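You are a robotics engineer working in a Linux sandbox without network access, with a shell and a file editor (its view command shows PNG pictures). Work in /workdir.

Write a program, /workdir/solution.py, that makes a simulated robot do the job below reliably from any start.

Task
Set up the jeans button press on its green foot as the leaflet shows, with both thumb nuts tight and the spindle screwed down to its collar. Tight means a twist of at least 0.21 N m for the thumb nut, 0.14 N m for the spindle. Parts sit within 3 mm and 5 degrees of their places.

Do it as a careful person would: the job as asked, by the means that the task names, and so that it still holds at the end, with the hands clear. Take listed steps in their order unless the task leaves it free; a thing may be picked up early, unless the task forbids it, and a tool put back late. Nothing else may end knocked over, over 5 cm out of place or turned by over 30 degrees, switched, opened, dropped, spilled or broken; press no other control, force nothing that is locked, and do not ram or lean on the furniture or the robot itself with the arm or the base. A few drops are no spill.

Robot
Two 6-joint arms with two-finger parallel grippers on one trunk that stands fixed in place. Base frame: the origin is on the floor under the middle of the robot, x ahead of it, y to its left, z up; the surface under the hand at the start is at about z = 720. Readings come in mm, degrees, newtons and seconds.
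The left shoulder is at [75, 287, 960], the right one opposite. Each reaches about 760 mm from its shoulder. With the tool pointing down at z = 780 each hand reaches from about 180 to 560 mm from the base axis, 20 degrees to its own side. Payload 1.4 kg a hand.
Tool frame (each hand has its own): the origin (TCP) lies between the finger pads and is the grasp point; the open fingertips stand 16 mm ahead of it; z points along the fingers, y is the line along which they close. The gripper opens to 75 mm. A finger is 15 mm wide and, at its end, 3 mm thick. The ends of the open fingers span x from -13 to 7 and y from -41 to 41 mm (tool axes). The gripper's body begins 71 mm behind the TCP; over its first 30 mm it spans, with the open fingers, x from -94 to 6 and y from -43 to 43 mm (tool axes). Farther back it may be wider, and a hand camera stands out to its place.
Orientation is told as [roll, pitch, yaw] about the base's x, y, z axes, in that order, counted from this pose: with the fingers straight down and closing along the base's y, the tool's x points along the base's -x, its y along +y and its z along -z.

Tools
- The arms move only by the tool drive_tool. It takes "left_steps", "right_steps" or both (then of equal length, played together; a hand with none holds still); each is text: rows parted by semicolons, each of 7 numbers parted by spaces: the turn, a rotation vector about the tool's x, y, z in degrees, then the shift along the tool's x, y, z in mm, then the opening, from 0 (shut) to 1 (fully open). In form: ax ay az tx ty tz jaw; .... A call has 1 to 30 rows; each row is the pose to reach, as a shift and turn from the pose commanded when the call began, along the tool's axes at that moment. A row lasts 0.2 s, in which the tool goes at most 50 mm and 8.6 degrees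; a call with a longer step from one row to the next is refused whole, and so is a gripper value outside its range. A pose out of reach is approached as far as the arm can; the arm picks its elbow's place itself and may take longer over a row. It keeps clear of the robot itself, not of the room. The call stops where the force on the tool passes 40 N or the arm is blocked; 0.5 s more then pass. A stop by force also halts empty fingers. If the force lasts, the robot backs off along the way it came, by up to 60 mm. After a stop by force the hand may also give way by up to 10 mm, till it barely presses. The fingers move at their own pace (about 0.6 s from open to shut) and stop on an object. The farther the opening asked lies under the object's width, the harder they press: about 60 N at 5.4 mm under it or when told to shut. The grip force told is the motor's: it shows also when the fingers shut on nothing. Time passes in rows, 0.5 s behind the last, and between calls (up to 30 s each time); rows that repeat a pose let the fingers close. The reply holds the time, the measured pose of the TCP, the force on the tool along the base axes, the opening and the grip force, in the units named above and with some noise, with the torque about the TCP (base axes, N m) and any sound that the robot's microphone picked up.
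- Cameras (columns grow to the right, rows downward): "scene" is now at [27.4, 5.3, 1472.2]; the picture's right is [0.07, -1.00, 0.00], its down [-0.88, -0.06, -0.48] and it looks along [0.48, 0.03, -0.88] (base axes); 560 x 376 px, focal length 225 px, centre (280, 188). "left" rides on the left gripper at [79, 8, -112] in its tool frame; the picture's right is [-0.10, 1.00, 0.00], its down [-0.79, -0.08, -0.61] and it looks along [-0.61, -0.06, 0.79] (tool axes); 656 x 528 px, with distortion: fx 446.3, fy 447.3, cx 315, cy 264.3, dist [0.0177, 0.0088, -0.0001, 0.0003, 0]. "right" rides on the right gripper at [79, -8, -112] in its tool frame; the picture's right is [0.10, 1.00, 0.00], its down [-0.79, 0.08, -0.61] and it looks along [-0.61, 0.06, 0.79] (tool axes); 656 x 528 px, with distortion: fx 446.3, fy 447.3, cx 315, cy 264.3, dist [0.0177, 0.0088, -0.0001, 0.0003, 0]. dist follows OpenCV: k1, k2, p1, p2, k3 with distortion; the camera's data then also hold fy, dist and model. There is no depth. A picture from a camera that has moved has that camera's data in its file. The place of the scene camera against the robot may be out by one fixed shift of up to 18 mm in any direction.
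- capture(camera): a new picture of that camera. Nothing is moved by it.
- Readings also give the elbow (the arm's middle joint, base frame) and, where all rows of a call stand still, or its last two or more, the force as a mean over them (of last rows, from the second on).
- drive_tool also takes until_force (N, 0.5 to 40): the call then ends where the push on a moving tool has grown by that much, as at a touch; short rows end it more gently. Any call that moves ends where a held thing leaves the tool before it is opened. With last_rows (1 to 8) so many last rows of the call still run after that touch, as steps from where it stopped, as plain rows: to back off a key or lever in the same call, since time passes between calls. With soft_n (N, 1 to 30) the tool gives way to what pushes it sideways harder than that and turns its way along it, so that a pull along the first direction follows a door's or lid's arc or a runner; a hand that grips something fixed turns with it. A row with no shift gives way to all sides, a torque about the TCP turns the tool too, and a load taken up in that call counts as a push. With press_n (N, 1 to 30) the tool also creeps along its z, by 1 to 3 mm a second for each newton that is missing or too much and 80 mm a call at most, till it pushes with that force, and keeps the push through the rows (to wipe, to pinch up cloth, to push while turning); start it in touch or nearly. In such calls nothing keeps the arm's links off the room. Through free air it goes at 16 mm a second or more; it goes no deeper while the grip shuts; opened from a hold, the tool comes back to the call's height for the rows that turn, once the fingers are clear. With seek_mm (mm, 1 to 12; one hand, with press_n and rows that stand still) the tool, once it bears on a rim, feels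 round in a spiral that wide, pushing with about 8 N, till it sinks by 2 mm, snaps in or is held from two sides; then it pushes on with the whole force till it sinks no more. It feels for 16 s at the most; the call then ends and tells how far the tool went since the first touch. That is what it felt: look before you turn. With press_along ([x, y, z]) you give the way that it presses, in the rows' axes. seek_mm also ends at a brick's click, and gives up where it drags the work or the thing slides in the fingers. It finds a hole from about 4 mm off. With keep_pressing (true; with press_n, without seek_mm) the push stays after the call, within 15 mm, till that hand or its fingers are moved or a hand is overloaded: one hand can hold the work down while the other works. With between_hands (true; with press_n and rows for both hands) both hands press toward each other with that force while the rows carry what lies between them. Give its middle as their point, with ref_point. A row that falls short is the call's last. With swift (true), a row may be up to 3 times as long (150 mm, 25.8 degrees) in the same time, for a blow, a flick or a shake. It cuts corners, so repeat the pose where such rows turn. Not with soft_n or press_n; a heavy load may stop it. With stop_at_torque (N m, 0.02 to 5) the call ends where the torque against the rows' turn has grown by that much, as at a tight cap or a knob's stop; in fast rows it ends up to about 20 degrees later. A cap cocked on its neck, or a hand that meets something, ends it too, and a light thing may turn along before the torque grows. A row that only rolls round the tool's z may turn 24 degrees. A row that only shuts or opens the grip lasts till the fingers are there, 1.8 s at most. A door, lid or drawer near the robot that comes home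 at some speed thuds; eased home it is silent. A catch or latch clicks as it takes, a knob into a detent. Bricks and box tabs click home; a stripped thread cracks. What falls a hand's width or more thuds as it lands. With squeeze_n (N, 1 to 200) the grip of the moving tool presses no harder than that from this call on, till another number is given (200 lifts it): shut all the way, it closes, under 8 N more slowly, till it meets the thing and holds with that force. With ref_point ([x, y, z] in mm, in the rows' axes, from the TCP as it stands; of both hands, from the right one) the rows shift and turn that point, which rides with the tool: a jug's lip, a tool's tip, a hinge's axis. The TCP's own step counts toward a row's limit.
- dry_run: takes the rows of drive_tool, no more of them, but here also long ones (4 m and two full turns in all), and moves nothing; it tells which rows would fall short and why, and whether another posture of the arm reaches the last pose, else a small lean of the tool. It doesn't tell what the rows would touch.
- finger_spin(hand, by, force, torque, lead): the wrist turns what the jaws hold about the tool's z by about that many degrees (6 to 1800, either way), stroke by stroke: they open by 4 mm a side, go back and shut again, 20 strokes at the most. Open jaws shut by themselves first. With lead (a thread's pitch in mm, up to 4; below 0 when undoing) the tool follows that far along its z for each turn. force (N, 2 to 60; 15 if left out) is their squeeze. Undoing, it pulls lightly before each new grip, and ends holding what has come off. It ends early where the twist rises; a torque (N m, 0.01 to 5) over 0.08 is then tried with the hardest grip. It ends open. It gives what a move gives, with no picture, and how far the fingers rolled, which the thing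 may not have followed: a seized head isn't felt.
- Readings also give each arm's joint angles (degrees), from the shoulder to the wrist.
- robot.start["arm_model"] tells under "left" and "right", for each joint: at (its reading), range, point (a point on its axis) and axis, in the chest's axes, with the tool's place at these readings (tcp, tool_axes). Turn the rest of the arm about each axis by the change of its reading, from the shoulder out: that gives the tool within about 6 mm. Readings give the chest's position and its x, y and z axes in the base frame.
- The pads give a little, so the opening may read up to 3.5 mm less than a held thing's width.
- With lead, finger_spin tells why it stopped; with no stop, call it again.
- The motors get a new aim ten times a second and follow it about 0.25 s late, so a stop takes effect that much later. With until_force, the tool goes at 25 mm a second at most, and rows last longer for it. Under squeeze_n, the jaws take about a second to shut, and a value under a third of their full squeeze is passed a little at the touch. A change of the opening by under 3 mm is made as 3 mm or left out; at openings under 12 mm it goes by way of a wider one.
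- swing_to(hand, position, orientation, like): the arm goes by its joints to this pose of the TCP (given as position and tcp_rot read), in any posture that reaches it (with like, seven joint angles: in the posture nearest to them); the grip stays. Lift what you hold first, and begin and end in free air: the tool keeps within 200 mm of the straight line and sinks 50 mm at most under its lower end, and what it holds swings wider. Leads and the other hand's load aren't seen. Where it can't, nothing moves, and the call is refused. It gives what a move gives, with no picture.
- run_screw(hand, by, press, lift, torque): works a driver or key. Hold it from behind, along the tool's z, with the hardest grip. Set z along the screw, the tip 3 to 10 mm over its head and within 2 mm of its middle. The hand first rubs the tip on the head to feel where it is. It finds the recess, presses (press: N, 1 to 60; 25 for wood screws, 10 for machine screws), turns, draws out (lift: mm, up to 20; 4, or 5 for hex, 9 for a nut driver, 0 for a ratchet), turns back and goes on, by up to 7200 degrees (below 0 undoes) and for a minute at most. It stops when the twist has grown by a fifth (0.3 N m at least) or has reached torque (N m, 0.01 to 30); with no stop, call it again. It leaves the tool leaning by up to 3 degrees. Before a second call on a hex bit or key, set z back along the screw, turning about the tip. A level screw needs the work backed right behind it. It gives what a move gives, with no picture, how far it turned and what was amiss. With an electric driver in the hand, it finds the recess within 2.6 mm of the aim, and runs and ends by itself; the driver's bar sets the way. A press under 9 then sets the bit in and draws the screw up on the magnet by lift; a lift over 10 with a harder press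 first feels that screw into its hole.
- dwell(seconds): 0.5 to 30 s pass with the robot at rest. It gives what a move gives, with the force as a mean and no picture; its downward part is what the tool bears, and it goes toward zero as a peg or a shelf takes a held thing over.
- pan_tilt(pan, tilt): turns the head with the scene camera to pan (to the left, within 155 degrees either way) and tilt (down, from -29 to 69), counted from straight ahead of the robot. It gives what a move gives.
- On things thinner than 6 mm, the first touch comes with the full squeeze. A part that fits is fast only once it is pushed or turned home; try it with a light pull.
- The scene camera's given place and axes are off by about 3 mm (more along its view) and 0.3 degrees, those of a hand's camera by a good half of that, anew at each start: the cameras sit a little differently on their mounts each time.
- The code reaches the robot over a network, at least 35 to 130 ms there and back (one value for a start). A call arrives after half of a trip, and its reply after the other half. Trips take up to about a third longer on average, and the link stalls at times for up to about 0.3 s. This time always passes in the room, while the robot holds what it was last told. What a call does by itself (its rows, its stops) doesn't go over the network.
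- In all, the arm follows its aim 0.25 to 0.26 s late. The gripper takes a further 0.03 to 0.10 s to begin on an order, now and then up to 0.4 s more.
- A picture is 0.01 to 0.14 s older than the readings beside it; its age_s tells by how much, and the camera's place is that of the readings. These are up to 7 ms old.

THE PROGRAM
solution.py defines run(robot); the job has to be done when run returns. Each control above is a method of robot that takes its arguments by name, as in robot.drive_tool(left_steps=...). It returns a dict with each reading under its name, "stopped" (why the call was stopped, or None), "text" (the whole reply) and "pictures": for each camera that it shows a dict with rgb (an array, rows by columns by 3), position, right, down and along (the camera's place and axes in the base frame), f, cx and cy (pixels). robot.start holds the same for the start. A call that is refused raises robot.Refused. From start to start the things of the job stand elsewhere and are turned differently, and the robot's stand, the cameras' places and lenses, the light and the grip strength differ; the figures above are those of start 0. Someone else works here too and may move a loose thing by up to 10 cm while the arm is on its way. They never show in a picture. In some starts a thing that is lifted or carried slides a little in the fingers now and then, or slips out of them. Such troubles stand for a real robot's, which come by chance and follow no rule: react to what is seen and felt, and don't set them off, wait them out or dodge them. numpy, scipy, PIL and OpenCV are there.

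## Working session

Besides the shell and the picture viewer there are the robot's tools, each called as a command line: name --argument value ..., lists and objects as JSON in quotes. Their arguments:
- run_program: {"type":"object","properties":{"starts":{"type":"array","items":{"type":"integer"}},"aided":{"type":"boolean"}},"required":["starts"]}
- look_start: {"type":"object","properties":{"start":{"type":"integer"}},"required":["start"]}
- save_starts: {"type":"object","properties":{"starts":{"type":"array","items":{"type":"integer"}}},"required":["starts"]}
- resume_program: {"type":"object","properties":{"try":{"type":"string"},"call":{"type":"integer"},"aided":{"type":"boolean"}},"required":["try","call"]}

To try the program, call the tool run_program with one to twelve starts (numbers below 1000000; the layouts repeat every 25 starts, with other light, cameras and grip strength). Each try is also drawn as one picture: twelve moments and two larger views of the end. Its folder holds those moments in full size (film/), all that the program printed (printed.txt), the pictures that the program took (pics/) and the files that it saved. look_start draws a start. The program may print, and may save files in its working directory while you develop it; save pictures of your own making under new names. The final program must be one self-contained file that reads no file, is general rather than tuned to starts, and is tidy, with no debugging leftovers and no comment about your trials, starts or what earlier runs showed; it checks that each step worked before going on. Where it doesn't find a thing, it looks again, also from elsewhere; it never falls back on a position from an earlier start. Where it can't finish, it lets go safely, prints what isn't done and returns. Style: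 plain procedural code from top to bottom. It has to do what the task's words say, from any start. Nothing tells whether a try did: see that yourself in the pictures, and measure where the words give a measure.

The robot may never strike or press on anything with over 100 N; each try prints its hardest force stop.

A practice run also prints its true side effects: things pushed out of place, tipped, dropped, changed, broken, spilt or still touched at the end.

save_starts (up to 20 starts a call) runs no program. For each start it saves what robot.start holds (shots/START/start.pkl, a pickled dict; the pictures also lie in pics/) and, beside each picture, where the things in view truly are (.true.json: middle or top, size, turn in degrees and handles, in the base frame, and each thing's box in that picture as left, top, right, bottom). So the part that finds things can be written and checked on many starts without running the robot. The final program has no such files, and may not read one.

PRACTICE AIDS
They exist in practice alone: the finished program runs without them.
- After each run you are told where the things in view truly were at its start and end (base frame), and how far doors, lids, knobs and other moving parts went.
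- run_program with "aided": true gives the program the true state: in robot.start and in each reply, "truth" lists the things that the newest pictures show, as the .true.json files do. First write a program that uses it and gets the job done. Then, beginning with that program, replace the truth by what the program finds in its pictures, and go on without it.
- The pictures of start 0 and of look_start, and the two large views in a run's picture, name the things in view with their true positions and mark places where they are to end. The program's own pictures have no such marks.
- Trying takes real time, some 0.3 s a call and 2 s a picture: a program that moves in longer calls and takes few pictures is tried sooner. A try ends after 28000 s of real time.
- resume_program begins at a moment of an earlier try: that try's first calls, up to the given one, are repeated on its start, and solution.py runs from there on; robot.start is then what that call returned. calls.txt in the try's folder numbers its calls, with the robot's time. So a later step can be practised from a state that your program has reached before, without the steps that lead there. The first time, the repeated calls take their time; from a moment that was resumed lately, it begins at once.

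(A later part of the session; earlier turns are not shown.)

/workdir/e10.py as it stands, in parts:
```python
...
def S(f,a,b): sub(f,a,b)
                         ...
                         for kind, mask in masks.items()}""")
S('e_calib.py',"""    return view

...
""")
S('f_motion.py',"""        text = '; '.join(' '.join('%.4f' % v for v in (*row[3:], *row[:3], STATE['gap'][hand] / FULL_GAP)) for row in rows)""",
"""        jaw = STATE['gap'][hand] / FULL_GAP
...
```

```bash
cd /workdir; rm -rf src; cp -r src_048 src; python3 - <<'EOF'
s=open('e10.py').read()
a=s.index("S('e_calib.py'"); b=s.index("S('f_motion.py'")
s=s[:a]+s[b:]
s+='''
S('c_vision.py',"start=None, reaches=(10, 6, 4, 3, 2), hidden=None):","start=None, reach=10, hidden=None):")
S('c_vision.py',"""    along and about the base's axes.""","""    along and about the base's axes. Edges are sought up to reach pixels away at first, then ever nearer.""")
S('c_vision.py',"    for reach in reaches:","    for reach in [reach] + [nearer for nearer in (14, 10, 8, 6, 4, 3, 2) if nearer < reach]:")
S('h_find.py',"reaches=(6, 4, 3, 2)","reach=6")
S('h_find.py',", reaches=(10, 8, 6, 4, 3, 2)","")
S('h_find.py',"reaches=(20, 14, 10, 6, 4, 3, 2)","reach=20")
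S('i_take.py',"reaches=(8, 6, 4, 3, 2)","reach=8")
S('i_take.py',"reaches=(12, 8, 6, 4, 3, 2)","reach=12")
S('j_put.py',"reaches=(8, 6, 4, 3, 2)","reach=8")
S('j_put.py',"sigma, reach=10, hidden","sigma, hidden")
S('l_run.py',"""str(trouble).split(' (the readings')[0].split(';')[0]""","trouble")
import glob
for f in sorted(glob.glob('/workdir/src/[a-y]_*.py')):
    t=open(f).read().strip('\\n')+'\\n'
    open(f,'w').write(t if 'a_base' in f else '\\n\\n'+t)
'''
open('e10.py','w').write(s)
EOF
python3 e10.py; python3 build.py final;  awk 'length>120 {print FILENAME": "FNR": "length": "$0}' solution.py | cut -c1-260; grep -n "reaches=" src/*.py x17.py| cut -c1-100; grep -h "STOP" runs/04[4-8]*/debug.txt | cut -c1-250 | sort | uniq -c | sort -rn | head -20
```

```text
2129 lines
      1 [778 1261]   STOP stopped in row 5 (right hand): the held thing left the tool; the commanded pose is now the measured one right joints allow a turn about the tool's z of: [50.0, -190.0] | heard: thud | stopped in row 5 (right hand): the held thing le
      1 [728 1210]   STOP None right hand out of reach, approached as far as the arm can: row 1 (row 1: the arm can't take that pose from this posture; short by 0.0 mm and 3.0 degrees) | right joints a
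      1 [600 974]   STOP None left hand out of reach, approached as far as the arm can: row 1 (row 1: the arm can't take that pose from this posture; short by 0.0 mm and 5.0 degrees) | left joints all
      1 [346 482]   STOP stopped in row 1 (left hand): the held thing left the tool; the commanded pose is now the measured one left joints allow a turn about the tool's z of: [180.0, -60.0] | stopped in row 1 (left hand): the held thing left the tool; the c
      1 [316 438]   STOP stopped in row 3 (left hand): the held thing left the tool; the commanded pose is now the measured one left joints allow a turn about the tool's z of: [130.0, -110.0] | stopped in row 3 (left hand): the held thing left the tool; the 
      1 [283 378]   STOP stopped in row 15 (left hand): the held thing left the tool; the commanded pose is now the measured one left joints allow a turn about the tool's z of: [160.0, -70.0] | heard: thud | stopped in row 15 (left hand): the held thing left
      1 [261 348]   STOP stopped in row 8 (left hand): the held thing left the tool; the commanded pose is now the measured one left joints allow a turn about the tool's z of: [120.0, -120.0] | heard: thud | stopped in row 8 (left hand): the held thing left 
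      1 [258 349]   STOP stopped in row 3 (left hand): the held thing left the tool; the commanded pose is now the measured one left joints allow a turn about the tool's z of: [80.0, -160.0] | stopped in row 3 (left hand): the held thing left the tool; the c
      1 [191 314]   STOP stopped in row 5 (left hand): the held thing left the tool; the commanded pose is now the measured one left joints allow a turn about the tool's z of: [130.0, -110.0] | stopped in row 5 (left hand): the held thing left the tool; the 
      1 [147 265]   STOP stopped in row 5 (left hand): the held thing left the tool; the commanded pose is now the measured one left joints allow a turn about the tool's z of: [110.0, -120.0] | heard: thud | stopped in row 5 (left hand): the held thing left 
```

```bash
cd /workdir; python3 build.py; cp -r src src_049; timeout 500 python3 t_plan2.py 0 5 24 2>&1 | tail -30
```

```text
2212 lines
 0 die:r20/0.44(-90) sle:l25/0.88 sle:l25/0.87 pla:l15/0.78 bri:l15/0.87 nut:r10/0.96{r10,180} nut:l35/0.77{l15,200} spi:r25/0.92{l15,180}
 5 die:r10/0.42(-90) sle:l30/0.87 sle:l30/0.86 pla:l30/0.20[35,0,-24>] bri:r35/0.00[28,0,0>[318. 116.]] nut:r15/0.98{r15,200} nut:r25/0.77{r40,140} spi:r25/0.88{r15,120}
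24 die:r5/0.49(-90) sle:r35/0.79 sle:l60/0.00[26,0,0>[346.   4.]] pla:r50/0.11[32,57,0>] bri:r25/0.87 nut:r15/0.98{r15,200} nut:r20/0.91{r20,140} spi:r20/0.89{r15,120}
```

run_program --starts '[118,120,121,122,105,102,114,124,106,110,119,123]' --aided true

```text
start 118: the program ran to its end; ended at 1242 s after 763 calls; force stops 0; side effects: none; picture: runs/049_start118/film.png
truly, at the start (base frame, mm): cup die middle [597.0, -94.0, 756.0], turned -111.0 degrees; punch plate middle [622.0, 262.0, 743.0], turned -77.0 degrees; bridge middle [484.0, 335.0, 733.0], turned 87.0 degrees; spring sleeve middle [360.0, 363.0, 738.0], turned -34.0 degrees; spring sleeve middle [429.0, 40.0, 738.0], turned -114.0 degrees; thumb nut middle [372.0, 173.0, 728.0], turned 82.0 degrees; thumb nut middle [345.0, 91.0, 728.0], turned -102.0 degrees; spindle middle [567.0, -174.0, 765.0], turned -111.0 degrees; die block middle [581.0, -136.0, 738.0], turned -111.0 degrees; plate rest middle [622.0, 262.0, 731.0], turned -77.0 degrees
truly, at the end (base frame, mm): cup die middle [517.0, 100.0, 742.0], turned -71.0 degrees; punch plate middle [517.0, 100.0, 779.0], turned -90.0 degrees; bridge middle [517.0, 99.0, 825.0], turned -89.0 degrees; spring sleeve middle [517.0, 152.0, 760.0], turned -89.0 degrees; spring sleeve middle [517.0, 48.0, 760.0], turned -104.0 degrees; thumb nut middle [517.0, 152.0, 838.0], turned 109.0 degrees; thumb nut middle [517.0, 48.0, 838.0], turned -56.0 degrees; spindle middle [517.0, 99.0, 835.0], turned -80.0 degrees; clamp nut middle [507.0, -600.0, 869.0], turned -90.0 degrees; grader lid middle [507.0, -600.0, 844.0], turned -90.0 degrees; scrap tray middle [517.0, -375.0, 737.0], turned -90.0 degrees; red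 sieve middle [507.0, -600.0, 822.0], turned -90.0 degrees; cracked sieve middle [507.0, -600.0, 801.0], turned -90.0 degrees
The sleeve: it is not where it was seen.
The press is set up.

start 120: the program ran to its end; ended at 1304 s after 810 calls; force stops 0; side effects: none; picture: runs/049_start120/film.png
truly, at the start (base frame, mm): cup die middle [651.0, -124.0, 756.0], turned -68.0 degrees; punch plate middle [668.0, 276.0, 743.0], turned -55.0 degrees; bridge middle [429.0, 257.0, 733.0], turned -163.0 degrees; spring sleeve middle [428.0, 118.0, 738.0], turned -118.0 degrees; spring sleeve middle [361.0, 329.0, 738.0], turned 70.0 degrees; thumb nut middle [450.0, -50.0, 728.0], turned -122.0 degrees; thumb nut middle [518.0, -103.0, 728.0], turned -105.0 degrees; spindle middle [684.0, -203.0, 765.0], turned -68.0 degrees; clamp nut middle [507.0, -650.0, 869.0], turned -90.0 degrees; grader lid middle [507.0, -650.0, 844.0], turned -90.0 degrees; scrap tray middle [517.0, -425.0, 737.0], turned -90.0 degrees; red sieve middle [507.0, -650.0, 822.0], turned -90.0 degrees; cracked sieve middle [507.0, -650.0, 801.0], turned -90.0 degrees; blue sieve middle [507.0, -650.0, 780.0], turned -90.0 degrees; green sieve middle [507.0, -650.0, 759.0], turned -90.0 degrees; grader base middle [507.0, -650.0, 795.0], turned -90.0 degrees
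truly, at the end (base frame, mm): cup die middle [518.0, 50.0, 742.0], turned -80.0 degrees; punch plate middle [517.0, 50.0, 779.0], turned -90.0 degrees; bridge middle [517.0, 49.0, 825.0], turned 91.0 degrees; spring sleeve middle [517.0, -2.0, 760.0], turned -138.0 degrees; thumb nut middle [517.0, 102.0, 838.0], turned -88.0 degrees; thumb nut middle [517.0, -2.0, 838.0], turned -64.0 degrees; spindle middle [517.0, 49.0, 835.0], turned -35.0 degrees; scrap tray middle [517.0, -425.0, 737.0], turned -90.0 degrees; clamp nut middle [507.0, -650.0, 869.0], turned -90.0 degrees
The press is set up.

start 121: the program ran to its end; ended at 1219 s after 744 calls; force stops 0; side effects: none; picture: runs/049_start121/film.png
truly, at the start (base frame, mm): cup die middle [501.0, -78.0, 756.0], turned -76.0 degrees; punch plate middle [413.0, 347.0, 743.0], turned -58.0 degrees; bridge middle [547.0, 197.0, 733.0], turned 162.0 degrees; spring sleeve middle [516.0, 57.0, 738.0], turned -145.0 degrees; spring sleeve middle [429.0, -73.0, 738.0], turned 118.0 degrees; thumb nut middle [322.0, -116.0, 728.0], turned 0.0 degrees; thumb nut middle [606.0, 3.0, 728.0], turned 35.0 degrees; spindle middle [522.0, -160.0, 765.0], turned -76.0 degrees; clamp nut middle [407.0, -600.0, 869.0], turned -90.0 degrees; grader lid middle [407.0, -600.0, 844.0], turned -90.0 degrees; red sieve middle [407.0, -600.0, 822.0], turned -90.0 degrees; cracked sieve middle [407.0, -600.0, 801.0], turned -90.0 degrees; blue sieve middle [407.0, -600.0, 780.0], turned -90.0 degrees; scrap tray middle [417.0, -375.0, 737.0], turned -90.0 degrees; green sieve middle [407.0, -600.0, 759.0], turned -90.0 degrees; grader base middle [407.0, -600.0, 795.0], turned -90.0 degrees
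truly, at the end (base frame, mm): cup die middle [418.0, 100.0, 742.0], turned -100.0 degrees; punch plate middle [418.0, 100.0, 779.0], turned -90.0 degrees; bridge middle [417.0, 99.0, 825.0], turned 90.0 degrees; spring sleeve middle [417.0, 152.0, 760.0], turned -136.0 degrees; spring sleeve middle [417.0, 47.0, 760.0], turned 125.0 degrees; thumb nut middle [417.0, 48.0, 838.0], turned 58.0 degrees; thumb nut middle [417.0, 152.0, 838.0], turned 96.0 degrees; spindle middle [417.0, 99.0, 835.0], turned -70.0 degrees; clamp nut middle [407.0, -600.0, 869.0], turned -90.0 degrees; grader lid middle [407.0, -600.0, 844.0], turned -90.0 degrees; scrap tray middle [417.0, -375.0, 737.0], turned -90.0 degrees; plate rest middle [413.0, 347.0, 731.0], turned -58.0 degrees; red sieve middle [407.0, -600.0, 822.0], turned -90.0 degrees; cracked sieve middle [407.0, -600.0, 801.0], turned -90.0 degrees; blue sieve middle [407.0, -600.0, 780.0], turned -90.0 degrees; green sieve middle [407.0, -600.0, 759.0], turned -90.0 degrees
The press is set up.

start 122: the program ran to its end; ended at 1230 s after 760 calls; force stops 0; side effects: none; picture: runs/049_start122/film.png
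truly, at the start (base frame, mm): cup die middle [453.0, -130.0, 756.0], turned -128.0 degrees; punch plate middle [407.0, 225.0, 743.0], turned -120.0 degrees; bridge middle [551.0, 30.0, 733.0], turned 66.0 degrees; spring sleeve middle [539.0, 205.0, 738.0], turned -119.0 degrees; spring sleeve middle [327.0, 16.0, 738.0], turned 18.0 degrees; thumb nut middle [447.0, -281.0, 728.0], turned -8.0 degrees; thumb nut middle [268.0, 43.0, 728.0], turned 69.0 degrees; spindle middle [401.0, -197.0, 765.0], turned -128.0 degrees; die block middle [426.0, -165.0, 738.0], turned -128.0 degrees; plate rest middle [407.0, 225.0, 731.0], turned -120.0 degrees; scrap tray middle [417.0, -425.0, 737.0], turned -90.0 degrees
truly, at the end (base frame, mm): cup die middle [417.0, 50.0, 742.0], turned -149.0 degrees; punch plate middle [417.0, 49.0, 779.0], turned 90.0 degrees; bridge middle [417.0, 50.0, 825.0], turned 90.0 degrees; spring sleeve middle [417.0, 102.0, 760.0], turned -150.0 degrees; spring sleeve middle [417.0, -2.0, 760.0], turned 6.0 degrees; thumb nut middle [417.0, -2.0, 838.0], turned 110.0 degrees; thumb nut middle [417.0, 102.0, 838.0], turned 128.0 degrees; spindle middle [417.0, 50.0, 835.0], turned -70.0 degrees; scrap tray middle [417.0, -425.0, 737.0], turned -90.0 degrees; clamp nut middle [407.0, -650.0, 869.0], turned -90.0 degrees; plate rest middle [407.0, 225.0, 731.0], turned -120.0 degrees; die block middle [425.0, -166.0, 738.0], turned -128.0 degrees; grader lid middle [407.0, -650.0, 844.0], turned -90.0 degrees; red sieve middle [407.0, -650.0, 822.0], turned -90.0 degrees; cracked sieve middle [407.0, -650.0, 801.0], turned -90.0 degrees
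The nut: the right hand was stopped: stopped in row 5 (right hand): the held thing left the tool; the commanded pose is now the measured one.
The press is set up.

start 105: the program ran to its end; ended at 1345 s after 828 calls; force stops 0; side effects: none; picture: runs/049_start105/film.png
truly, at the start (base frame, mm): cup die middle [541.0, -212.0, 756.0], turned -140.0 degrees; punch plate middle [659.0, 85.0, 743.0], turned -136.0 degrees; bridge middle [624.0, -86.0, 733.0], turned 100.0 degrees; spring sleeve middle [281.0, -52.0, 738.0], turned -177.0 degrees; spring sleeve middle [521.0, 145.0, 738.0], turned 57.0 degrees; thumb nut middle [440.0, 38.0, 728.0], turned 11.0 degrees; thumb nut middle [346.0, 5.0, 728.0], turned 6.0 degrees; spindle middle [476.0, -266.0, 765.0], turned -140.0 degrees; die block middle [507.0, -240.0, 738.0], turned -140.0 degrees; scrap tray middle [136.0, -383.0, 737.0], turned -135.0 degrees
truly, at the end (base frame, mm): cup die middle [472.0, -48.0, 742.0], turned 165.0 degrees; punch plate middle [472.0, -48.0, 779.0], turned -135.0 degrees; bridge middle [473.0, -47.0, 825.0], turned -135.0 degrees; spring sleeve middle [508.0, -11.0, 760.0], turned -151.0 degrees; spring sleeve middle [435.0, -84.0, 760.0], turned 28.0 degrees; thumb nut middle [435.0, -84.0, 838.0], turned 35.0 degrees; thumb nut middle [508.0, -11.0, 838.0], turned 23.0 degrees; spindle middle [473.0, -47.0, 835.0], turned -85.0 degrees; scrap tray middle [136.0, -383.0, 737.0], turned -135.0 degrees; die block middle [505.0, -241.0, 738.0], turned -140.0 degrees
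The press is set up.

start 102: the program ran to its end; ended at 1157 s after 714 calls; force stops 0; side effects: none; picture: runs/049_start102/film.png
truly, at the start (base frame, mm): cup die middle [496.0, -81.0, 756.0], turned -109.0 degrees; punch plate middle [455.0, 237.0, 743.0], turned -74.0 degrees; bridge middle [558.0, 76.0, 733.0], turned -12.0 degrees; spring sleeve middle [263.0, 108.0, 738.0], turned 20.0 degrees; spring sleeve middle [462.0, 346.0, 738.0], turned -69.0 degrees; thumb nut middle [353.0, -103.0, 728.0], turned 59.0 degrees; thumb nut middle [340.0, -181.0, 728.0], turned 149.0 degrees; spindle middle [468.0, -161.0, 765.0], turned -109.0 degrees; die block middle [481.0, -123.0, 738.0], turned -109.0 degrees; plate rest middle [455.0, 237.0, 731.0], turned -74.0 degrees
truly, at the end (base frame, mm): cup die middle [417.0, 50.0, 742.0], turned -140.0 degrees; punch plate middle [417.0, 50.0, 779.0], turned -90.0 degrees; bridge middle [417.0, 50.0, 825.0], turned -90.0 degrees; spring sleeve middle [417.0, 102.0, 760.0], turned 2.0 degrees; spring sleeve middle [417.0, -2.0, 760.0], turned -120.0 degrees; thumb nut middle [417.0, 102.0, 838.0], turned 135.0 degrees; thumb nut middle [417.0, -2.0, 838.0], turned 167.0 degrees; spindle middle [417.0, 50.0, 835.0], turned -80.0 degrees; scrap tray middle [417.0, -425.0, 737.0], turned -90.0 degrees; clamp nut middle [407.0, -650.0, 869.0], turned -90.0 degrees; plate rest middle [455.0, 237.0, 731.0], turned -74.0 degrees; grader lid middle [407.0, -650.0, 844.0], turned -90.0 degrees; red sieve middle [407.0, -650.0, 822.0], turned -90.0 degrees; cracked sieve middle [407.0, -650.0, 801.0], turned -90.0 degrees
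The press is set up.

start 114: the program ran to its end; ended at 1278 s after 792 calls; force stops 0; side effects: none; picture: runs/049_start114/film.png
truly, at the start (base frame, mm): cup die middle [440.0, -306.0, 756.0], turned -110.0 degrees; punch plate middle [617.0, 0.0, 743.0], turned -148.0 degrees; bridge middle [535.0, 81.0, 733.0], turned 62.0 degrees; spring sleeve middle [674.0, -120.0, 738.0], turned 168.0 degrees; spring sleeve middle [570.0, 223.0, 738.0], turned -18.0 degrees; thumb nut middle [349.0, -8.0, 728.0], turned 148.0 degrees; thumb nut middle [400.0, -80.0, 728.0], turned 176.0 degrees; spindle middle [411.0, -386.0, 765.0], turned -110.0 degrees; die block middle [425.0, -349.0, 738.0], turned -110.0 degrees; scrap tray middle [136.0, -454.0, 737.0], turned -135.0 degrees; plate rest middle [617.0, 0.0, 731.0], turned -148.0 degrees
truly, at the end (base frame, mm): cup die middle [471.0, -118.0, 742.0], turned -155.0 degrees; punch plate middle [472.0, -119.0, 779.0], turned -135.0 degrees; bridge middle [473.0, -118.0, 825.0], turned 45.0 degrees; spring sleeve middle [435.0, -155.0, 760.0], turned 175.0 degrees; spring sleeve middle [509.0, -82.0, 760.0], turned -119.0 degrees; thumb nut middle [435.0, -155.0, 838.0], turned -180.0 degrees; thumb nut middle [508.0, -81.0, 838.0], turned 176.0 degrees; spindle middle [473.0, -118.0, 835.0], turned -95.0 degrees; die block middle [425.0, -349.0, 738.0], turned -110.0 degrees; scrap tray middle [136.0, -454.0, 737.0], turned -135.0 degrees
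The sleeve: the fingers did not get round it.
The sleeve: it is not to be seen in its place.
The sleeve: it is not where it was seen.
The sleeve: it is not where it was seen.
The press is set up.

start 124: the program ran to its end; ended at 1264 s after 763 calls; force stops 0; side effects: none; picture: runs/049_start124/film.png
truly, at the start (base frame, mm): cup die middle [371.0, -341.0, 756.0], turned -133.0 degrees; punch plate middle [752.0, -54.0, 743.0], turned -172.0 degrees; bridge middle [451.0, 99.0, 733.0], turned -158.0 degrees; spring sleeve middle [756.0, 102.0, 738.0], turned 6.0 degrees; spring sleeve middle [624.0, -82.0, 738.0], turned -149.0 degrees; thumb nut middle [364.0, -91.0, 728.0], turned -78.0 degrees; thumb nut middle [493.0, -235.0, 728.0], turned 40.0 degrees; spindle middle [313.0, -404.0, 765.0], turned -133.0 degrees; die block middle [340.0, -374.0, 738.0], turned -133.0 degrees; leaflet middle [633.0, -374.0, 853.0], turned -141.0 degrees; scrap tray middle [136.0, -454.0, 737.0], turned -135.0 degrees
truly, at the end (base frame, mm): cup die middle [472.0, -118.0, 742.0], turned 158.0 degrees; punch plate middle [472.0, -118.0, 779.0], turned -135.0 degrees; bridge middle [472.0, -117.0, 825.0], turned -135.0 degrees; spring sleeve middle [508.0, -82.0, 760.0], turned -32.0 degrees; spring sleeve middle [435.0, -155.0, 760.0], turned -145.0 degrees; thumb nut middle [508.0, -81.0, 838.0], turned -67.0 degrees; thumb nut middle [435.0, -155.0, 838.0], turned 110.0 degrees; spindle middle [472.0, -117.0, 835.0], turned -94.0 degrees; die block middle [340.0, -374.0, 738.0], turned -133.0 degrees; scrap tray middle [136.0, -454.0, 737.0], turned -135.0 degrees; leaflet middle [633.0, -374.0, 853.0], turned -141.0 degrees
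The press is set up.

start 106: the program ran to its end; ended at 1362 s after 815 calls; force stops 0; side effects: none; picture: runs/049_start106/film.png
truly, at the start (base frame, mm): cup die middle [519.0, -196.0, 756.0], turned -78.0 degrees; punch plate middle [690.0, 260.0, 743.0], turned -89.0 degrees; bridge middle [463.0, 402.0, 733.0], turned -80.0 degrees; spring sleeve middle [423.0, 282.0, 738.0], turned -63.0 degrees; spring sleeve middle [410.0, 22.0, 738.0], turned 10.0 degrees; thumb nut middle [412.0, 149.0, 728.0], turned -139.0 degrees; thumb nut middle [649.0, 21.0, 728.0], turned -150.0 degrees; spindle middle [536.0, -279.0, 765.0], turned -78.0 degrees; die block middle [528.0, -240.0, 738.0], turned -78.0 degrees
truly, at the end (base frame, mm): cup die middle [518.0, 50.0, 742.0], turned -32.0 degrees; punch plate middle [517.0, 50.0, 779.0], turned -90.0 degrees; bridge middle [517.0, 49.0, 825.0], turned 91.0 degrees; spring sleeve middle [517.0, -2.0, 760.0], turned -94.0 degrees; thumb nut middle [517.0, -2.0, 838.0], turned -110.0 degrees; thumb nut middle [517.0, 102.0, 838.0], turned -74.0 degrees; spindle middle [517.0, 49.0, 835.0], turned -35.0 degrees; clamp nut middle [507.0, -650.0, 869.0], turned -90.0 degrees; scrap tray middle [517.0, -425.0, 737.0], turned -90.0 degrees; die block middle [526.0, -238.0, 738.0], turned -78.0 degrees; grader lid middle [507.0, -650.0, 844.0], turned -90.0 degrees
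The press is set up.

start 110: the program ran to its end; ended at 1324 s after 771 calls; force stops 0; side effects: none; picture: runs/049_start110/film.png
truly, at the start (base frame, mm): cup die middle [477.0, -129.0, 756.0], turned -62.0 degrees; punch plate middle [663.0, 233.0, 743.0], turned -73.0 degrees; bridge middle [406.0, 205.0, 733.0], turned 104.0 degrees; spring sleeve middle [440.0, 6.0, 738.0], turned -71.0 degrees; thumb nut middle [613.0, -82.0, 728.0], turned -149.0 degrees; thumb nut middle [560.0, -292.0, 728.0], turned 20.0 degrees; spindle middle [517.0, -204.0, 765.0], turned -62.0 degrees; grader lid middle [507.0, -650.0, 844.0], turned -90.0 degrees; red sieve middle [507.0, -650.0, 822.0], turned -90.0 degrees; cracked sieve middle [507.0, -650.0, 801.0], turned -90.0 degrees; scrap tray middle [517.0, -425.0, 737.0], turned -90.0 degrees; blue sieve middle [507.0, -650.0, 780.0], turned -90.0 degrees; green sieve middle [507.0, -650.0, 759.0], turned -90.0 degrees; grader base middle [507.0, -650.0, 795.0], turned -90.0 degrees; die block middle [498.0, -169.0, 738.0], turned -62.0 degrees
truly, at the end (base frame, mm): cup die middle [517.0, 50.0, 742.0], turned -21.0 degrees; punch plate middle [517.0, 50.0, 779.0], turned -90.0 degrees; bridge middle [517.0, 49.0, 825.0], turned 90.0 degrees; spring sleeve middle [517.0, -2.0, 760.0], turned -70.0 degrees; spring sleeve middle [517.0, 102.0, 760.0], turned -106.0 degrees; thumb nut middle [517.0, -2.0, 838.0], turned -94.0 degrees; thumb nut middle [517.0, 102.0, 838.0], turned 76.0 degrees; spindle middle [517.0, 49.0, 835.0], turned -20.0 degrees; clamp nut middle [507.0, -650.0, 869.0], turned -90.0 degrees; scrap tray middle [517.0, -425.0, 737.0], turned -90.0 degrees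; die block middle [498.0, -166.0, 738.0], turned -63.0 degrees
The sleeve: it is not where it was seen.
The press is set up.

start 119: the program ran to its end; ended at 1245 s after 726 calls; force stops 0; side effects: none; picture: runs/049_start119/film.png
truly, at the start (base frame, mm): cup die middle [399.0, -35.0, 756.0], turned -79.0 degrees; punch plate middle [631.0, 272.0, 743.0], turned -89.0 degrees; bridge middle [428.0, 392.0, 733.0], turned -134.0 degrees; spring sleeve middle [369.0, 210.0, 738.0], turned -168.0 degrees; spring sleeve middle [319.0, 349.0, 738.0], turned -88.0 degrees; thumb nut middle [564.0, 67.0, 728.0], turned -119.0 degrees; thumb nut middle [530.0, -120.0, 728.0], turned 167.0 degrees; spindle middle [415.0, -119.0, 765.0], turned -79.0 degrees; die block middle [408.0, -80.0, 738.0], turned -79.0 degrees; plate rest middle [631.0, 272.0, 731.0], turned -89.0 degrees
truly, at the end (base frame, mm): cup die middle [468.0, 100.0, 742.0], turned -31.0 degrees; punch plate middle [467.0, 100.0, 779.0], turned -90.0 degrees; bridge middle [467.0, 99.0, 825.0], turned 90.0 degrees; spring sleeve middle [467.0, 48.0, 760.0], turned -179.0 degrees; spring sleeve middle [467.0, 152.0, 760.0], turned -128.0 degrees; thumb nut middle [467.0, 152.0, 838.0], turned -18.0 degrees; thumb nut middle [467.0, 48.0, 838.0], turned -145.0 degrees; spindle middle [467.0, 99.0, 835.0], turned -31.0 degrees; clamp nut middle [457.0, -600.0, 869.0], turned -90.0 degrees; scrap tray middle [467.0, -375.0, 737.0], turned -90.0 degrees; grader lid middle [457.0, -600.0, 844.0], turned -90.0 degrees; red sieve middle [457.0, -600.0, 822.0], turned -90.0 degrees; cracked sieve middle [457.0, -600.0, 801.0], turned -90.0 degrees; blue sieve middle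 [457.0, -600.0, 780.0], turned -90.0 degrees; die block middle [407.0, -78.0, 738.0], turned -79.0 degrees
The press is set up.

start 123: the program ran to its end; ended at 1278 s after 752 calls; force stops 0; side effects: none; picture: runs/049_start123/film.png
truly, at the start (base frame, mm): cup die middle [439.0, -239.0, 756.0], turned -124.0 degrees; punch plate middle [692.0, 27.0, 743.0], turned -145.0 degrees; bridge middle [613.0, 163.0, 733.0], turned 175.0 degrees; spring sleeve middle [393.0, 112.0, 738.0], turned 95.0 degrees; spring sleeve middle [513.0, 90.0, 738.0], turned 2.0 degrees; thumb nut middle [596.0, -113.0, 728.0], turned 51.0 degrees; thumb nut middle [364.0, -43.0, 728.0], turned -96.0 degrees; spindle middle [391.0, -309.0, 765.0], turned -124.0 degrees; die block middle [414.0, -276.0, 738.0], turned -124.0 degrees; scrap tray middle [136.0, -383.0, 737.0], turned -135.0 degrees
truly, at the end (base frame, mm): cup die middle [471.0, -47.0, 742.0], turned 175.0 degrees; punch plate middle [472.0, -47.0, 779.0], turned -135.0 degrees; bridge middle [472.0, -47.0, 825.0], turned 45.0 degrees; spring sleeve middle [435.0, -84.0, 760.0], turned 79.0 degrees; thumb nut middle [508.0, -11.0, 838.0], turned 89.0 degrees; thumb nut middle [435.0, -84.0, 838.0], turned -57.0 degrees; spindle middle [472.0, -47.0, 835.0], turned -85.0 degrees; die block middle [414.0, -276.0, 738.0], turned -124.0 degrees; scrap tray middle [136.0, -383.0, 737.0], turned -135.0 degrees
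The press is set up.
```

```bash
cd /workdir; for d in runs/049_*; do echo == $d; grep -B3 "FITTED \(nut\|spindle\)" $d/debug.txt | grep twist | cut -c1-70 | tr '\n' ';'; echo; grep TROUBLE $d/debug.txt | cut -c1-230; done
```

```text
== runs/049_start102
[400 601]   twist 0.43 idle 0.1 grip 44.0 gap 26.9 rise 0.94 -0.14 wal;[539 856]   twist 0.53 idle 0.06 grip 36.2 gap 26.5 rise 0.13 0.71 wal;[707 1148]   twist 0.55 idle 0.07 grip 12.0 gap 44.1 rise -0.47 -3.22 ;
== runs/049_start105
[502 771]   twist 0.58 idle 0.08 grip 56.4 gap 26.7 rise 0.36 -0.01 wa;[637 1026]   twist 0.44 idle 0.06 grip 41.2 gap 26.4 rise 0.43 0.69 wa;[821 1336]   twist 0.42 idle 0.08 grip 12.7 gap 43.5 rise 0.52 1.21 wa;
== runs/049_start106
[476 745]   twist 0.33 idle 0.11 grip 52.2 gap 26.8 rise 0.1 1.35 walk;[607 1001]   twist 0.37 idle 0.09 grip 41.2 gap 26.6 rise 0.5 -1.16 wa;[808 1354]   twist 0.37 idle 0.1 grip 10.1 gap 43.9 rise -0.0 -4.25 wa;
== runs/049_start110
[446 708]   twist 0.39 idle 0.08 grip 42.3 gap 26.9 rise 0.52 1.29 wal;[575 970]   twist 0.48 idle 0.09 grip 41.2 gap 26.5 rise 0 0.04 walk 1;[764 1315]   twist 0.39 idle 0.11 grip 10.4 gap 43.5 rise 0.47 0.49 wa;
[97 150] TROUBLE sleeve it is not where it was seen [([393.0, 83.0, 738.0], -73.0, 0), ([522.0, 267.0, 738.0], -87.0, 0)]
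== runs/049_start114
[481 730]   twist 0.39 idle 0.1 grip 42.0 gap 27.0 rise 0.48 0.95 walk;[607 971]   twist 0.54 idle 0.09 grip 41.1 gap 26.6 rise 0.74 -0.45 wa;[785 1269]   twist 0.41 idle 0.1 grip 12.1 gap 43.7 rise 0.56 -0.05 wa;
[156 218] TROUBLE sleeve the fingers did not get round it [([435.0, -155.0, 760.0], 175.0, 0), ([570.0, 223.0, 738.0], -18.0, 0)]
[220 305] TROUBLE sleeve it is not to be seen in its place [([435.0, -155.0, 760.0], 175.0, 0), ([509.0, -82.0, 760.0], -119.0, 0)]
[228 319] TROUBLE sleeve it is not where it was seen [([435.0, -155.0, 760.0], 175.0, 0), ([509.0, -82.0, 760.0], -119.0, 0)]
[234 325] TROUBLE sleeve it is not where it was seen [([435.0, -155.0, 760.0], 175.0, 0), ([509.0, -82.0, 760.0], -119.0, 0)]
== runs/049_start118
[440 669]   twist 0.39 idle 0.09 grip 40.4 gap 26.7 rise 0.85 0.58 wal;[756 1234]   twist 0.44 idle 0.1 grip 12.3 gap 46.8 rise -0.17 0.14 wa;
[164 228] TROUBLE sleeve it is not where it was seen [([363.0, 271.0, 738.0], -27.0, 0), ([516.0, 48.0, 760.0], -104.0, 0)]
== runs/049_start119
[414 661]   twist 0.34 idle 0.09 grip 38.7 gap 26.5 rise 1.3 0.83 walk;[546 917]   twist 0.6 idle 0.09 grip 55.6 gap 26.5 rise 0.01 -0.11 wal;[719 1236]   twist 0.53 idle 0.09 grip 14.4 gap 47.0 rise 0.2 -2.65 wa;
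== runs/049_start120
[457 678]   twist 0.36 idle 0.11 grip 54.6 gap 26.9 rise 0.25 0.54 wal;[606 954]   twist 0.54 idle 0.1 grip 40.4 gap 26.2 rise -0.18 0.44 wal;[803 1296]   twist 0.43 idle 0.12 grip 12.1 gap 44.5 rise 0.32 -1.07 w;
== runs/049_start121
[408 632]   twist 0.48 idle 0.08 grip 42.0 gap 26.7 rise 1.11 1.02 wal;[545 887]   twist 0.49 idle 0.09 grip 40.6 gap 26.5 rise 0 -0.04 walk ;[737 1210]   twist 0.49 idle 0.08 grip 11.5 gap 45.6 rise -1.16 -4.07 ;
== runs/049_start122
[446 675]   twist 0.4 idle 0.07 grip 50.5 gap 27.0 rise 0.79 2.08 walk;[584 931]   twist 0.45 idle 0.09 grip 50.0 gap 27.0 rise -0.3 1.3 walk;[753 1220]   twist 0.53 idle 0.09 grip 12.8 gap 47.3 rise -0.63 -1.6 w;
[313 424] TROUBLE nut the right hand was stopped: stopped in row 5 (right hand): the held thing left the tool; the commanded pose is now the measured one [([450.0, -281.0, 749.0], -9.0, 0), ([268.0, 43.0, 728.0], 69.0, 0)]
== runs/049_start123
[427 679]   twist 0.41 idle 0.08 grip 44.1 gap 26.7 rise 0.69 1.29 wal;[563 943]   twist 0.36 idle 0.09 grip 40.4 gap 26.4 rise 0.47 1.24 wal;[745 1269]   twist 0.44 idle 0.1 grip 12.4 gap 43.8 rise 0.63 -0.11 wa;
== runs/049_start124
[447 686]   twist 0.42 idle 0.08 grip 41.0 gap 26.4 rise 0.45 0.87 wal;[579 940]   twist 0.43 idle 0.08 grip 38.5 gap 26.4 rise 0.39 0.27 wal;[756 1256]   twist 0.43 idle 0.09 grip 13.2 gap 46.4 rise -0.23 0.48 w;
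```

```bash
cd /workdir; awk '/FITTED die/{f=1} f{print} /FITTED sleeve/{n++; if(n==2) exit}' runs/049_start114/debug.txt | cut -c1-250
```

```text
[85 118] FITTED die 0
[87 122] survey bridge 0.96 [528.  91.] nut 0.95 [395. -70.] rest 0.93 [614.  11.] sleeve 0.93 [ 675. -111.] block 0.93 [ 420. -340.] nut 0.92 [343.   2.] sleeve 0.92 [567. 236.]
[87 122] plan {'name': 'sleeve', 'hand': 'right', 'tilt': 45, 'ease': 0.63, 'seat_yaw': 386.69, 'yaw': 20.0} [26, 23, 0, 0.0, 0.0, 5.0]
[91 130]   near 0.92 [(0.93, 139), (0.93, 139)] [ 670.1 -103.7  718.4] [-4.7  7.1 -1.6  0.  -0.1  0. ]
[94 134]   near 0.95 [(0.78, 103), (0.78, 103)] [ 668.2 -102.3  718.6] [-1.8  1.5  0.2  0.2 -0.1  0.1]
[99 142]     down 3 [-3.4 -2.3 -5.8] 0.89
[100 144]   gripped 25.2 11.5 [ 6.4 -1.2  2.3  0.5  0.4 -0.3]
[103 146]   in hand sleeve 0.66 70 [ 1.6 -0.2 -1.1  0.   0.1 -0. ] y 0.8
[106 153]   in hand sleeve 0.66 69 [ 0.3  0.1  0.2  0.6 -1.5  0.1] y 0.8
[106 153]   press 0.79 230 [-0.7  1.7 -0.9  0.1  0.  -0. ]
[108 156]     down 1 [-2.1  1.3 -1.6] 0.4
[110 157]   in hand sleeve 0.61 63 [-0.2 -0.1  0.1  0.   0.   0. ] y 0.8
[110 157]   press 0.79 215 [ 0.4  0.3  0.2  0.  -0.1 -0.1]
[110 157]    lined [ 2.3 -0.6  1.7 -0.  -0.  -0.1]
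[112 161]     down 1 [-0.1  0.8 -0.2] 0.27
[114 162]   in hand sleeve 0.6 62 [-0.1  0.1 -0.  -0.1  0.1 -0. ] y 0.8
[114 162]   press 0.8 218 [-0.1 -0.6 -0.2  0.1 -0.  -0.1]
[114 162]    lined [ 0.7 -1.3  0.2 -0.  -0.  -0. ]
[116 165]   sunk to 91 rise 90.71 xy [ 0.4 -0.6] lag [-0.   0.4  0.7 -1.1 -0.5  0.2] T -0.05 F 0.9 gap 24.8 12.0
[118 168]     down 1 [ 0.7 -0.5 -1.4] 0.39
[120 169]   in hand sleeve 0.55 58 [ 0.3  0.1 -0.6 -0.  -0.2  0. ] y 0.8
[120 169]   press 0.82 192 [-0.3 -1.  -0.4 -0.1  0.  -0.1]
[120 169]    lined [-0.6 -0.5  1.7  0.   0.1  0.1]
[122 172]   sunk to 63 rise 63.41 xy [0.8 0.9] lag [-0.2  0.4  0.7 -1.   0.7  0.2] T -0.04 F 1.4 gap 24.8 11.6
[134 186]   sunk to -1 rise -0.18 xy [ 0.6 -0.3] lag [-0.1  0.7  0.3 -0.8 -0.3  0.3] T -0.02 F 1.9 gap 24.8 11.7
[137 189]   in hand sleeve 0.47 48 [-0.   0.   0.7  0.   0.1  0. ] y 0.9
[137 189]   press 0.7 214 [-0.4  0.7 -0.9 -0.   0.   0.1]
[137 189]   pushed rise 0.03 xy [-0.1  0.3] lag [-0.1  1.8  1.1  1.6  0.3  0.2] T -0.06 F 5.4 gap 24.8 11.9
[142 194]   press 0.72 219 [ 0.7  0.2  1.   0.1 -0.1  0. ]
[142 194]   seen sleeve 0.65 97 [-0.5  0.2  0.1  0.4  0.8 -0. ] TRUE [([435.0, -155.0, 760.0], 175.0, 0)]
[142 194] FITTED sleeve 0
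[144 198] survey bridge 0.96 [529.  92.] nut 0.95 [395. -70.] rest 0.93 [613.  11.] block 0.93 [ 420. -344.] nut 0.92 [343.   2.] sleeve 0.92 [567. 237.]
[144 198] plan {'name': 'sleeve', 'hand': 'left', 'tilt': 55, 'ease': 0.15, 'seat_yaw': 316.69, 'yaw': 60.0} [26, 23, 0, 0.0, 0.0, 5.0]
[148 206]   near 0.92 [(0.92, 137), (0.92, 137)] [555.2 237.7 718. ] [-11.7   1.2  -2.    0.2   0.1  -0. ]
[151 210]   near 0.95 [(0.71, 87), (0.72, 88)] [552.9 236.2 718.1] [-2.3 -1.5  0.   0.2  0.1 -0.1]
[156 218]     down 3 [ 4.3 -1.3  4.7] 0.84
[156 218] TROUBLE sleeve the fingers did not get round it [([435.0, -155.0, 760.0], 175.0, 0), ([570.0, 223.0, 738.0], -18.0, 0)]
[158 224] survey bridge 0.96 [529.  91.] nut 0.95 [395. -70.] rest 0.93 [614.  11.] block 0.93 [ 420. -340.] nut 0.93 [343.   2.] sleeve 0.92 [567. 237.]
[158 224] plan {'name': 'sleeve', 'hand': 'left', 'tilt': 55, 'ease': 0.18, 'seat_yaw': 316.69, 'yaw': 60.0} [26, 23, 0, 0.0, 0.0, 5.0]
[162 231]   near 0.92 [(0.91, 136), (0.91, 136)] [555.5 237.9 717.9] [-11.9   1.4  -2.1   0.2   0.   -0. ]
[165 235]   near 0.94 [(0.71, 86), (0.71, 86)] [553.1 238.6 717.9] [-2.3  0.7 -0.   0.2  0.1  0. ]
[167 238]     down 0 [-0.1 -0.1 -1.5] 0.54
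[168 240]   gripped 24.8 16.8 [ 3.5  1.6  1.9 -0.1 -0.5 -0.1]
[171 243]   in hand sleeve 0.91 53 [-0.8 -0.1 -0.3  0.7 -0.   0. ] y -1.0
[174 249]   in hand sleeve 0.96 55 [-0.6 -0.8  0.3  0.2  0.1  0. ] y -0.9
[174 249]   press 0.69 27 [-2.  -0.3  0.4  0.  -0.  -0. ]
[176 252]     down 1 [-0.7 -1.4  0.2] 0.51
[178 253]   in hand sleeve 0.96 55 [-0.1 -0.2  0.1  0.1 -0.   0. ] y -0.9
[178 253]   press 0.62 72 [ 0.3  0.  -0.3  0.   0.   0. ]
[178 253]    lined [ 1.   1.4 -0.7  0.1 -0.   0.2]
[179 255]     down 0 [-0.2  0.4  0.3] 0.59
[181 256]   in hand sleeve 1.0 57 [-0.  -0.   0.   0.1 -0.   0. ] y -0.9
[181 256]   press 0.66 62 [ 0.2  0.1 -0.8 -0.   0.   0. ]
[181 256]    lined [ 0.5 -0.  -1.2  0.  -0.  -0.4]
[184 260]   sunk to 91 rise 91.39 xy [ 0.3 -0.1] lag [-0.   0.8  0.6 -0.8 -0.3  0.1] T 0.02 F 1.5 gap 24.4 17.0
[186 263]     down 1 [1.2 0.8 0.7] 0.54
[188 264]   in hand sleeve 0.98 55 [ 0.   0.   0.   0.1 -0.1  0. ] y -0.9
[188 264]   press 0.71 77 [ 1.4  0.2 -1.  -0.   0.   0. ]
[188 264]    lined [-0.3  0.4 -1.5 -0.   0.1 -0.2]
[191 268]   sunk to 63 rise 69.23 xy [ 0.5 -1.9] lag [ 0.2  1.5  0.5 -0.9 -0.6 -0.3] T 0.08 F 5.0 gap 24.4 16.7
[191 268]   ways [12.9  5.6  1.1  6.2  0.   7.4  2.6  7.4]
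[193 271]     down 1 [0.8 0.7 0.4] 0.61
[195 272]   in hand sleeve 0.98 55 [ 0.  -0.   0.   0.  -0.1 -0. ] y -0.9
[195 272]   press 0.75 82 [ 0.6 -0.1 -0.2 -0.   0.   0. ]
[195 272]    lined [-0.1 -0.2 -0.7  0.  -0.  -0.4]
[197 276]     down 1 [-5.5  2.7 -1.2] 1.28
[198 278]    slide rise 69.93 xy [-2.6  2. ] lag [ 0.1  3.   1.1 -2.5  0.7 -0.3] T 0.02 F 10.5 gap 24.4 16.2
[199 280]    slide rise 69.79 xy [-2.4  2.4] lag [0.1 1.6 1.5 1.2 0.8 0.2] T -0.06 F 5.8 gap 24.4 16.7
[200 283]    slide rise 61.48 xy [-3.5  1.2] lag [-0.1  0.8  1.2  2.2  0.9  0.3] T -0.07 F 2.7 gap 24.4 16.7
[201 285]    slide rise 45.82 xy [-2.5  2.1] lag [-0.1 -1.   1.1  2.   0.3  0.4] T -0.03 F 0.1 gap 24.4 16.4
[210 295]   sunk to -1 rise -0.87 xy [-1.5  0.7] lag [ 0.2  1.6 -0.3 -2.7 -0.4 -0.3] T 0.06 F 7.4 gap 24.4 16.4
[213 299]   in hand sleeve 0.96 54 [-0.1 -0.1 -0.   0.1 -0.   0. ] y -0.9
[213 299]   press wide [-1.   0.  -2.5  0.   0.   0. ]
[213 299]   press 0.73 208 [-1.   1.  -3.   0.   0.1  0.3]
[213 299]   pushed rise 0.21 xy [-0.8  1.3] lag [ 0.1  3.3 -0.1  0.1  0.9 -0.4] T 0.1 F 11.6 gap 24.4 16.9
[218 303]   press wide [0.8 0.2 3.2 0.  0.  0. ]
[218 303]   press 0.88 101 [ 0.7  0.3  4.4  0.  -0.   0. ]
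[218 303]   seen sleeve 0.52 77 [ 0.2  0.1 -1.   5.6 -0.6  0. ] TRUE [([509.0, -82.0, 760.0], -119.0, 0)]
[220 305]   press 0.84 92 [-0.1 -0.   0.   0.  -0.   0. ]
[220 305]   seen sleeve 0.53 79 [ 0.2  0.2 -1.   6.  -0.3  0. ] TRUE [([509.0, -82.0, 760.0], -119.0, 0)]
[220 305] TROUBLE sleeve it is not to be seen in its place [([435.0, -155.0, 760.0], 175.0, 0), ([509.0, -82.0, 760.0], -119.0, 0)]
[225 315]   press 0.7 248 [ 0.3  0.9  0.   0.  -0.   0. ]
[225 315]   seen sleeve 0.7 105 [-1.5 -0.2  3.  -0.7 -1.9  0. ] TRUE [([509.0, -82.0, 760.0], -119.0, 0)]
[225 315] plan {'name': 'sleeve', 'hand': 'right', 'tilt': 25, 'ease': 0.88, 'seat_yaw': 386.69, 'yaw': 386.68} [26, 23, 0, 0.0, 0.0, 5.0]
[228 319]   near 0.88 [(0.0, 0), (0.0, 0)] [502.2 -69.4 745.3] [ 1.5  1.9 -0.   0.   0.   0. ]
[228 319] TROUBLE sleeve it is not where it was seen [([435.0, -155.0, 760.0], 175.0, 0), ([509.0, -82.0, 760.0], -119.0, 0)]
[231 322]   press 0.68 238 [ 0.3 -0.3  0.6  0.1 -0.1 -0.1]
[231 322]   seen sleeve 0.7 104 [-1.6 -0.2  3.3 -0.9 -2.   0. ] TRUE [([509.0, -82.0, 760.0], -119.0, 0)]
[231 322] plan {'name': 'sleeve', 'hand': 'right', 'tilt': 35, 'ease': 0.8, 'seat_yaw': 386.69, 'yaw': 386.67} [26, 23, 0, 0.0, 0.0, 5.0]
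[234 325]   near 0.87 [(0.0, 0), (0.0, 0)] [503.7 -71.  745.6] [ 1.4 -0.4 -0.1  0.   0.   0. ]
[234 325] TROUBLE sleeve it is not where it was seen [([435.0, -155.0, 760.0], 175.0, 0), ([509.0, -82.0, 760.0], -119.0, 0)]
[237 327]   press 0.69 238 [ 0.3  1.   0.7  0.1 -0.1  0. ]
[237 327]   seen sleeve 0.68 102 [-0.9 -0.3  2.  -0.5 -1.7  0. ] TRUE [([509.0, -82.0, 760.0], -119.0, 0)]
[237 327] FITTED sleeve 4
```

```bash
cd /workdir; grep -B8 "FITTED nut" runs/049_start118/debug.txt | cut -c1-170; grep -h -i "sound" runs/049_*/debug.txt | cut -c1-200 | head; for d in runs/049_*; do echo $d $(grep -c " slide " $d/debug.txt) $(grep -c "down 3" $d/debug.txt) $(grep -c "press wide" $d/debug.txt) $(grep -c turned $d/debug.txt) $(grep -c pushed $d/debug.txt); done; grep -h "down 3" runs/049_*/debug.txt
```

```text
[419 635]   press 0.85 302 [-0.3 -0.  -0.1 -0.1  0.   0.1]
[419 635]   seen nut 0.81 95 [-0.4  1.2  1.8 -0.6 -0.1  0. ] TRUE [([517.0, 48.0, 839.0], -51.0, 0)]
[425 643]   twist 0.01 idle 0.09 grip 40.8 gap 27.0 rise 1.82 -0.3 walk 0.35
[433 657]   twist 0.03 idle 0.09 grip 39.3 gap 26.7 rise 1.33 -0.31 walk 0.5
[439 668]   twist 0.46 idle 0.09 grip 39.6 gap 26.7 rise 0.85 -0.14 walk 2.1
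[440 669]   twist 0.39 idle 0.09 grip 40.4 gap 26.7 rise 0.85 0.58 walk 0.92
[445 673]   press 0.69 128 [0.1 0.1 0.3 0.  0.2 0.2]
[445 673]   seen nut 0.76 90 [ 1.3  1.   0.8 -0.4  0.6 -0. ] TRUE [([517.0, 48.0, 838.0], -56.0, 0)]
[445 673] FITTED nut 0
--
[553 889]   twist -0.04 idle 0.09 grip 39.6 gap 26.7 rise 1.16 0.39 walk 1.16
[557 896]   press 0.64 159 [-0.4 -0.1 -0.1 -0.   0.   0. ]
[557 896]   seen nut 0.82 97 [-0.4 -0.3  0.5  0.1  0.   0. ] TRUE [([517.0, 152.0, 838.0], -120.0, 0)]
[563 905]   twist 0.39 idle 0.09 grip 36.9 gap 26.4 rise 0.53 -0.21 walk 3.16
[564 906]   twist 0.34 idle 0.09 grip 37.0 gap 26.4 rise 0.53 0.01 walk 0.76
[566 908]   STOP None left hand out of reach, approached as far as the arm can: row 1 (row 1: the arm can't take that pose from this posture; short by 0.0 mm and 4.0 degr
[569 910]   press 0.79 274 [ 0.2  0.   1.4  0.1  0.1 -0.2]
[569 910]   seen nut 0.78 92 [ 1.2 -0.3 -0.   0.1  0.1  0. ] TRUE [([517.0, 152.0, 838.0], 109.0, 0)]
[569 910] FITTED nut 0
runs/049_start102 0 1 0 2 6
runs/049_start105 24 2 0 2 9
runs/049_start106 20 2 4 2 8
runs/049_start110 12 3 1 2 7
runs/049_start114 15 3 5 2 8
runs/049_start118 16 1 4 2 9
runs/049_start119 11 1 0 2 6
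runs/049_start120 16 3 2 2 7
runs/049_start121 12 2 0 2 6
runs/049_start122 8 1 0 2 8
runs/049_start123 8 1 0 2 6
runs/049_start124 12 1 0 2 6
[59 91]     down 3 [0.6 0.8 1.2] 0.29
[248 347]     down 3 [-1.3  0.   1.6] 0.41
[521 797]     down 3 [-1.4 -2.3 -0.8] 0.53
[290 413]     down 3 [-2.3 -0.4  0.2] 0.62
[495 774]     down 3 [ 1.3 -2.8  2.1] 0.72
[167 250]     down 3 [ 1.4 -0.2  1.3] 0.27
[223 324]     down 3 [1.1 1.5 1.8] 0.48
[275 394]     down 3 [-0.3  1.5 -1.5] 0.17
[99 142]     down 3 [-3.4 -2.3 -5.8] 0.89
[156 218]     down 3 [ 4.3 -1.3  4.7] 0.84
[315 436]     down 3 [-3.8 -2.9 -2.4] 1.01
[178 252]     down 3 [ 0.3  1.2 -0.2] 0.7
[59 95]     down 3 [ 0.3  1.  -0.9] 0.22
[105 151]     down 3 [-1.2 -0.8 -2.7] 0.42
[269 357]     down 3 [ 2.8 -0.2  0.5] 0.64
[625 980]     down 3 [ 1.4 -0.4  0.7] 0.17
[427 659]     down 3 [-3.   1.4 -3.7] 0.77
[564 915]     down 3 [-0.3  0.4  0.4] 0.47
[255 347]     down 3 [3.6 0.2 1.9] 0.78
[192 267]     down 3 [-1.7 -1.6 -5.3] 0.46
[334 466]     down 3 [ 0.4 -0.3 -0.6] 0.36
```

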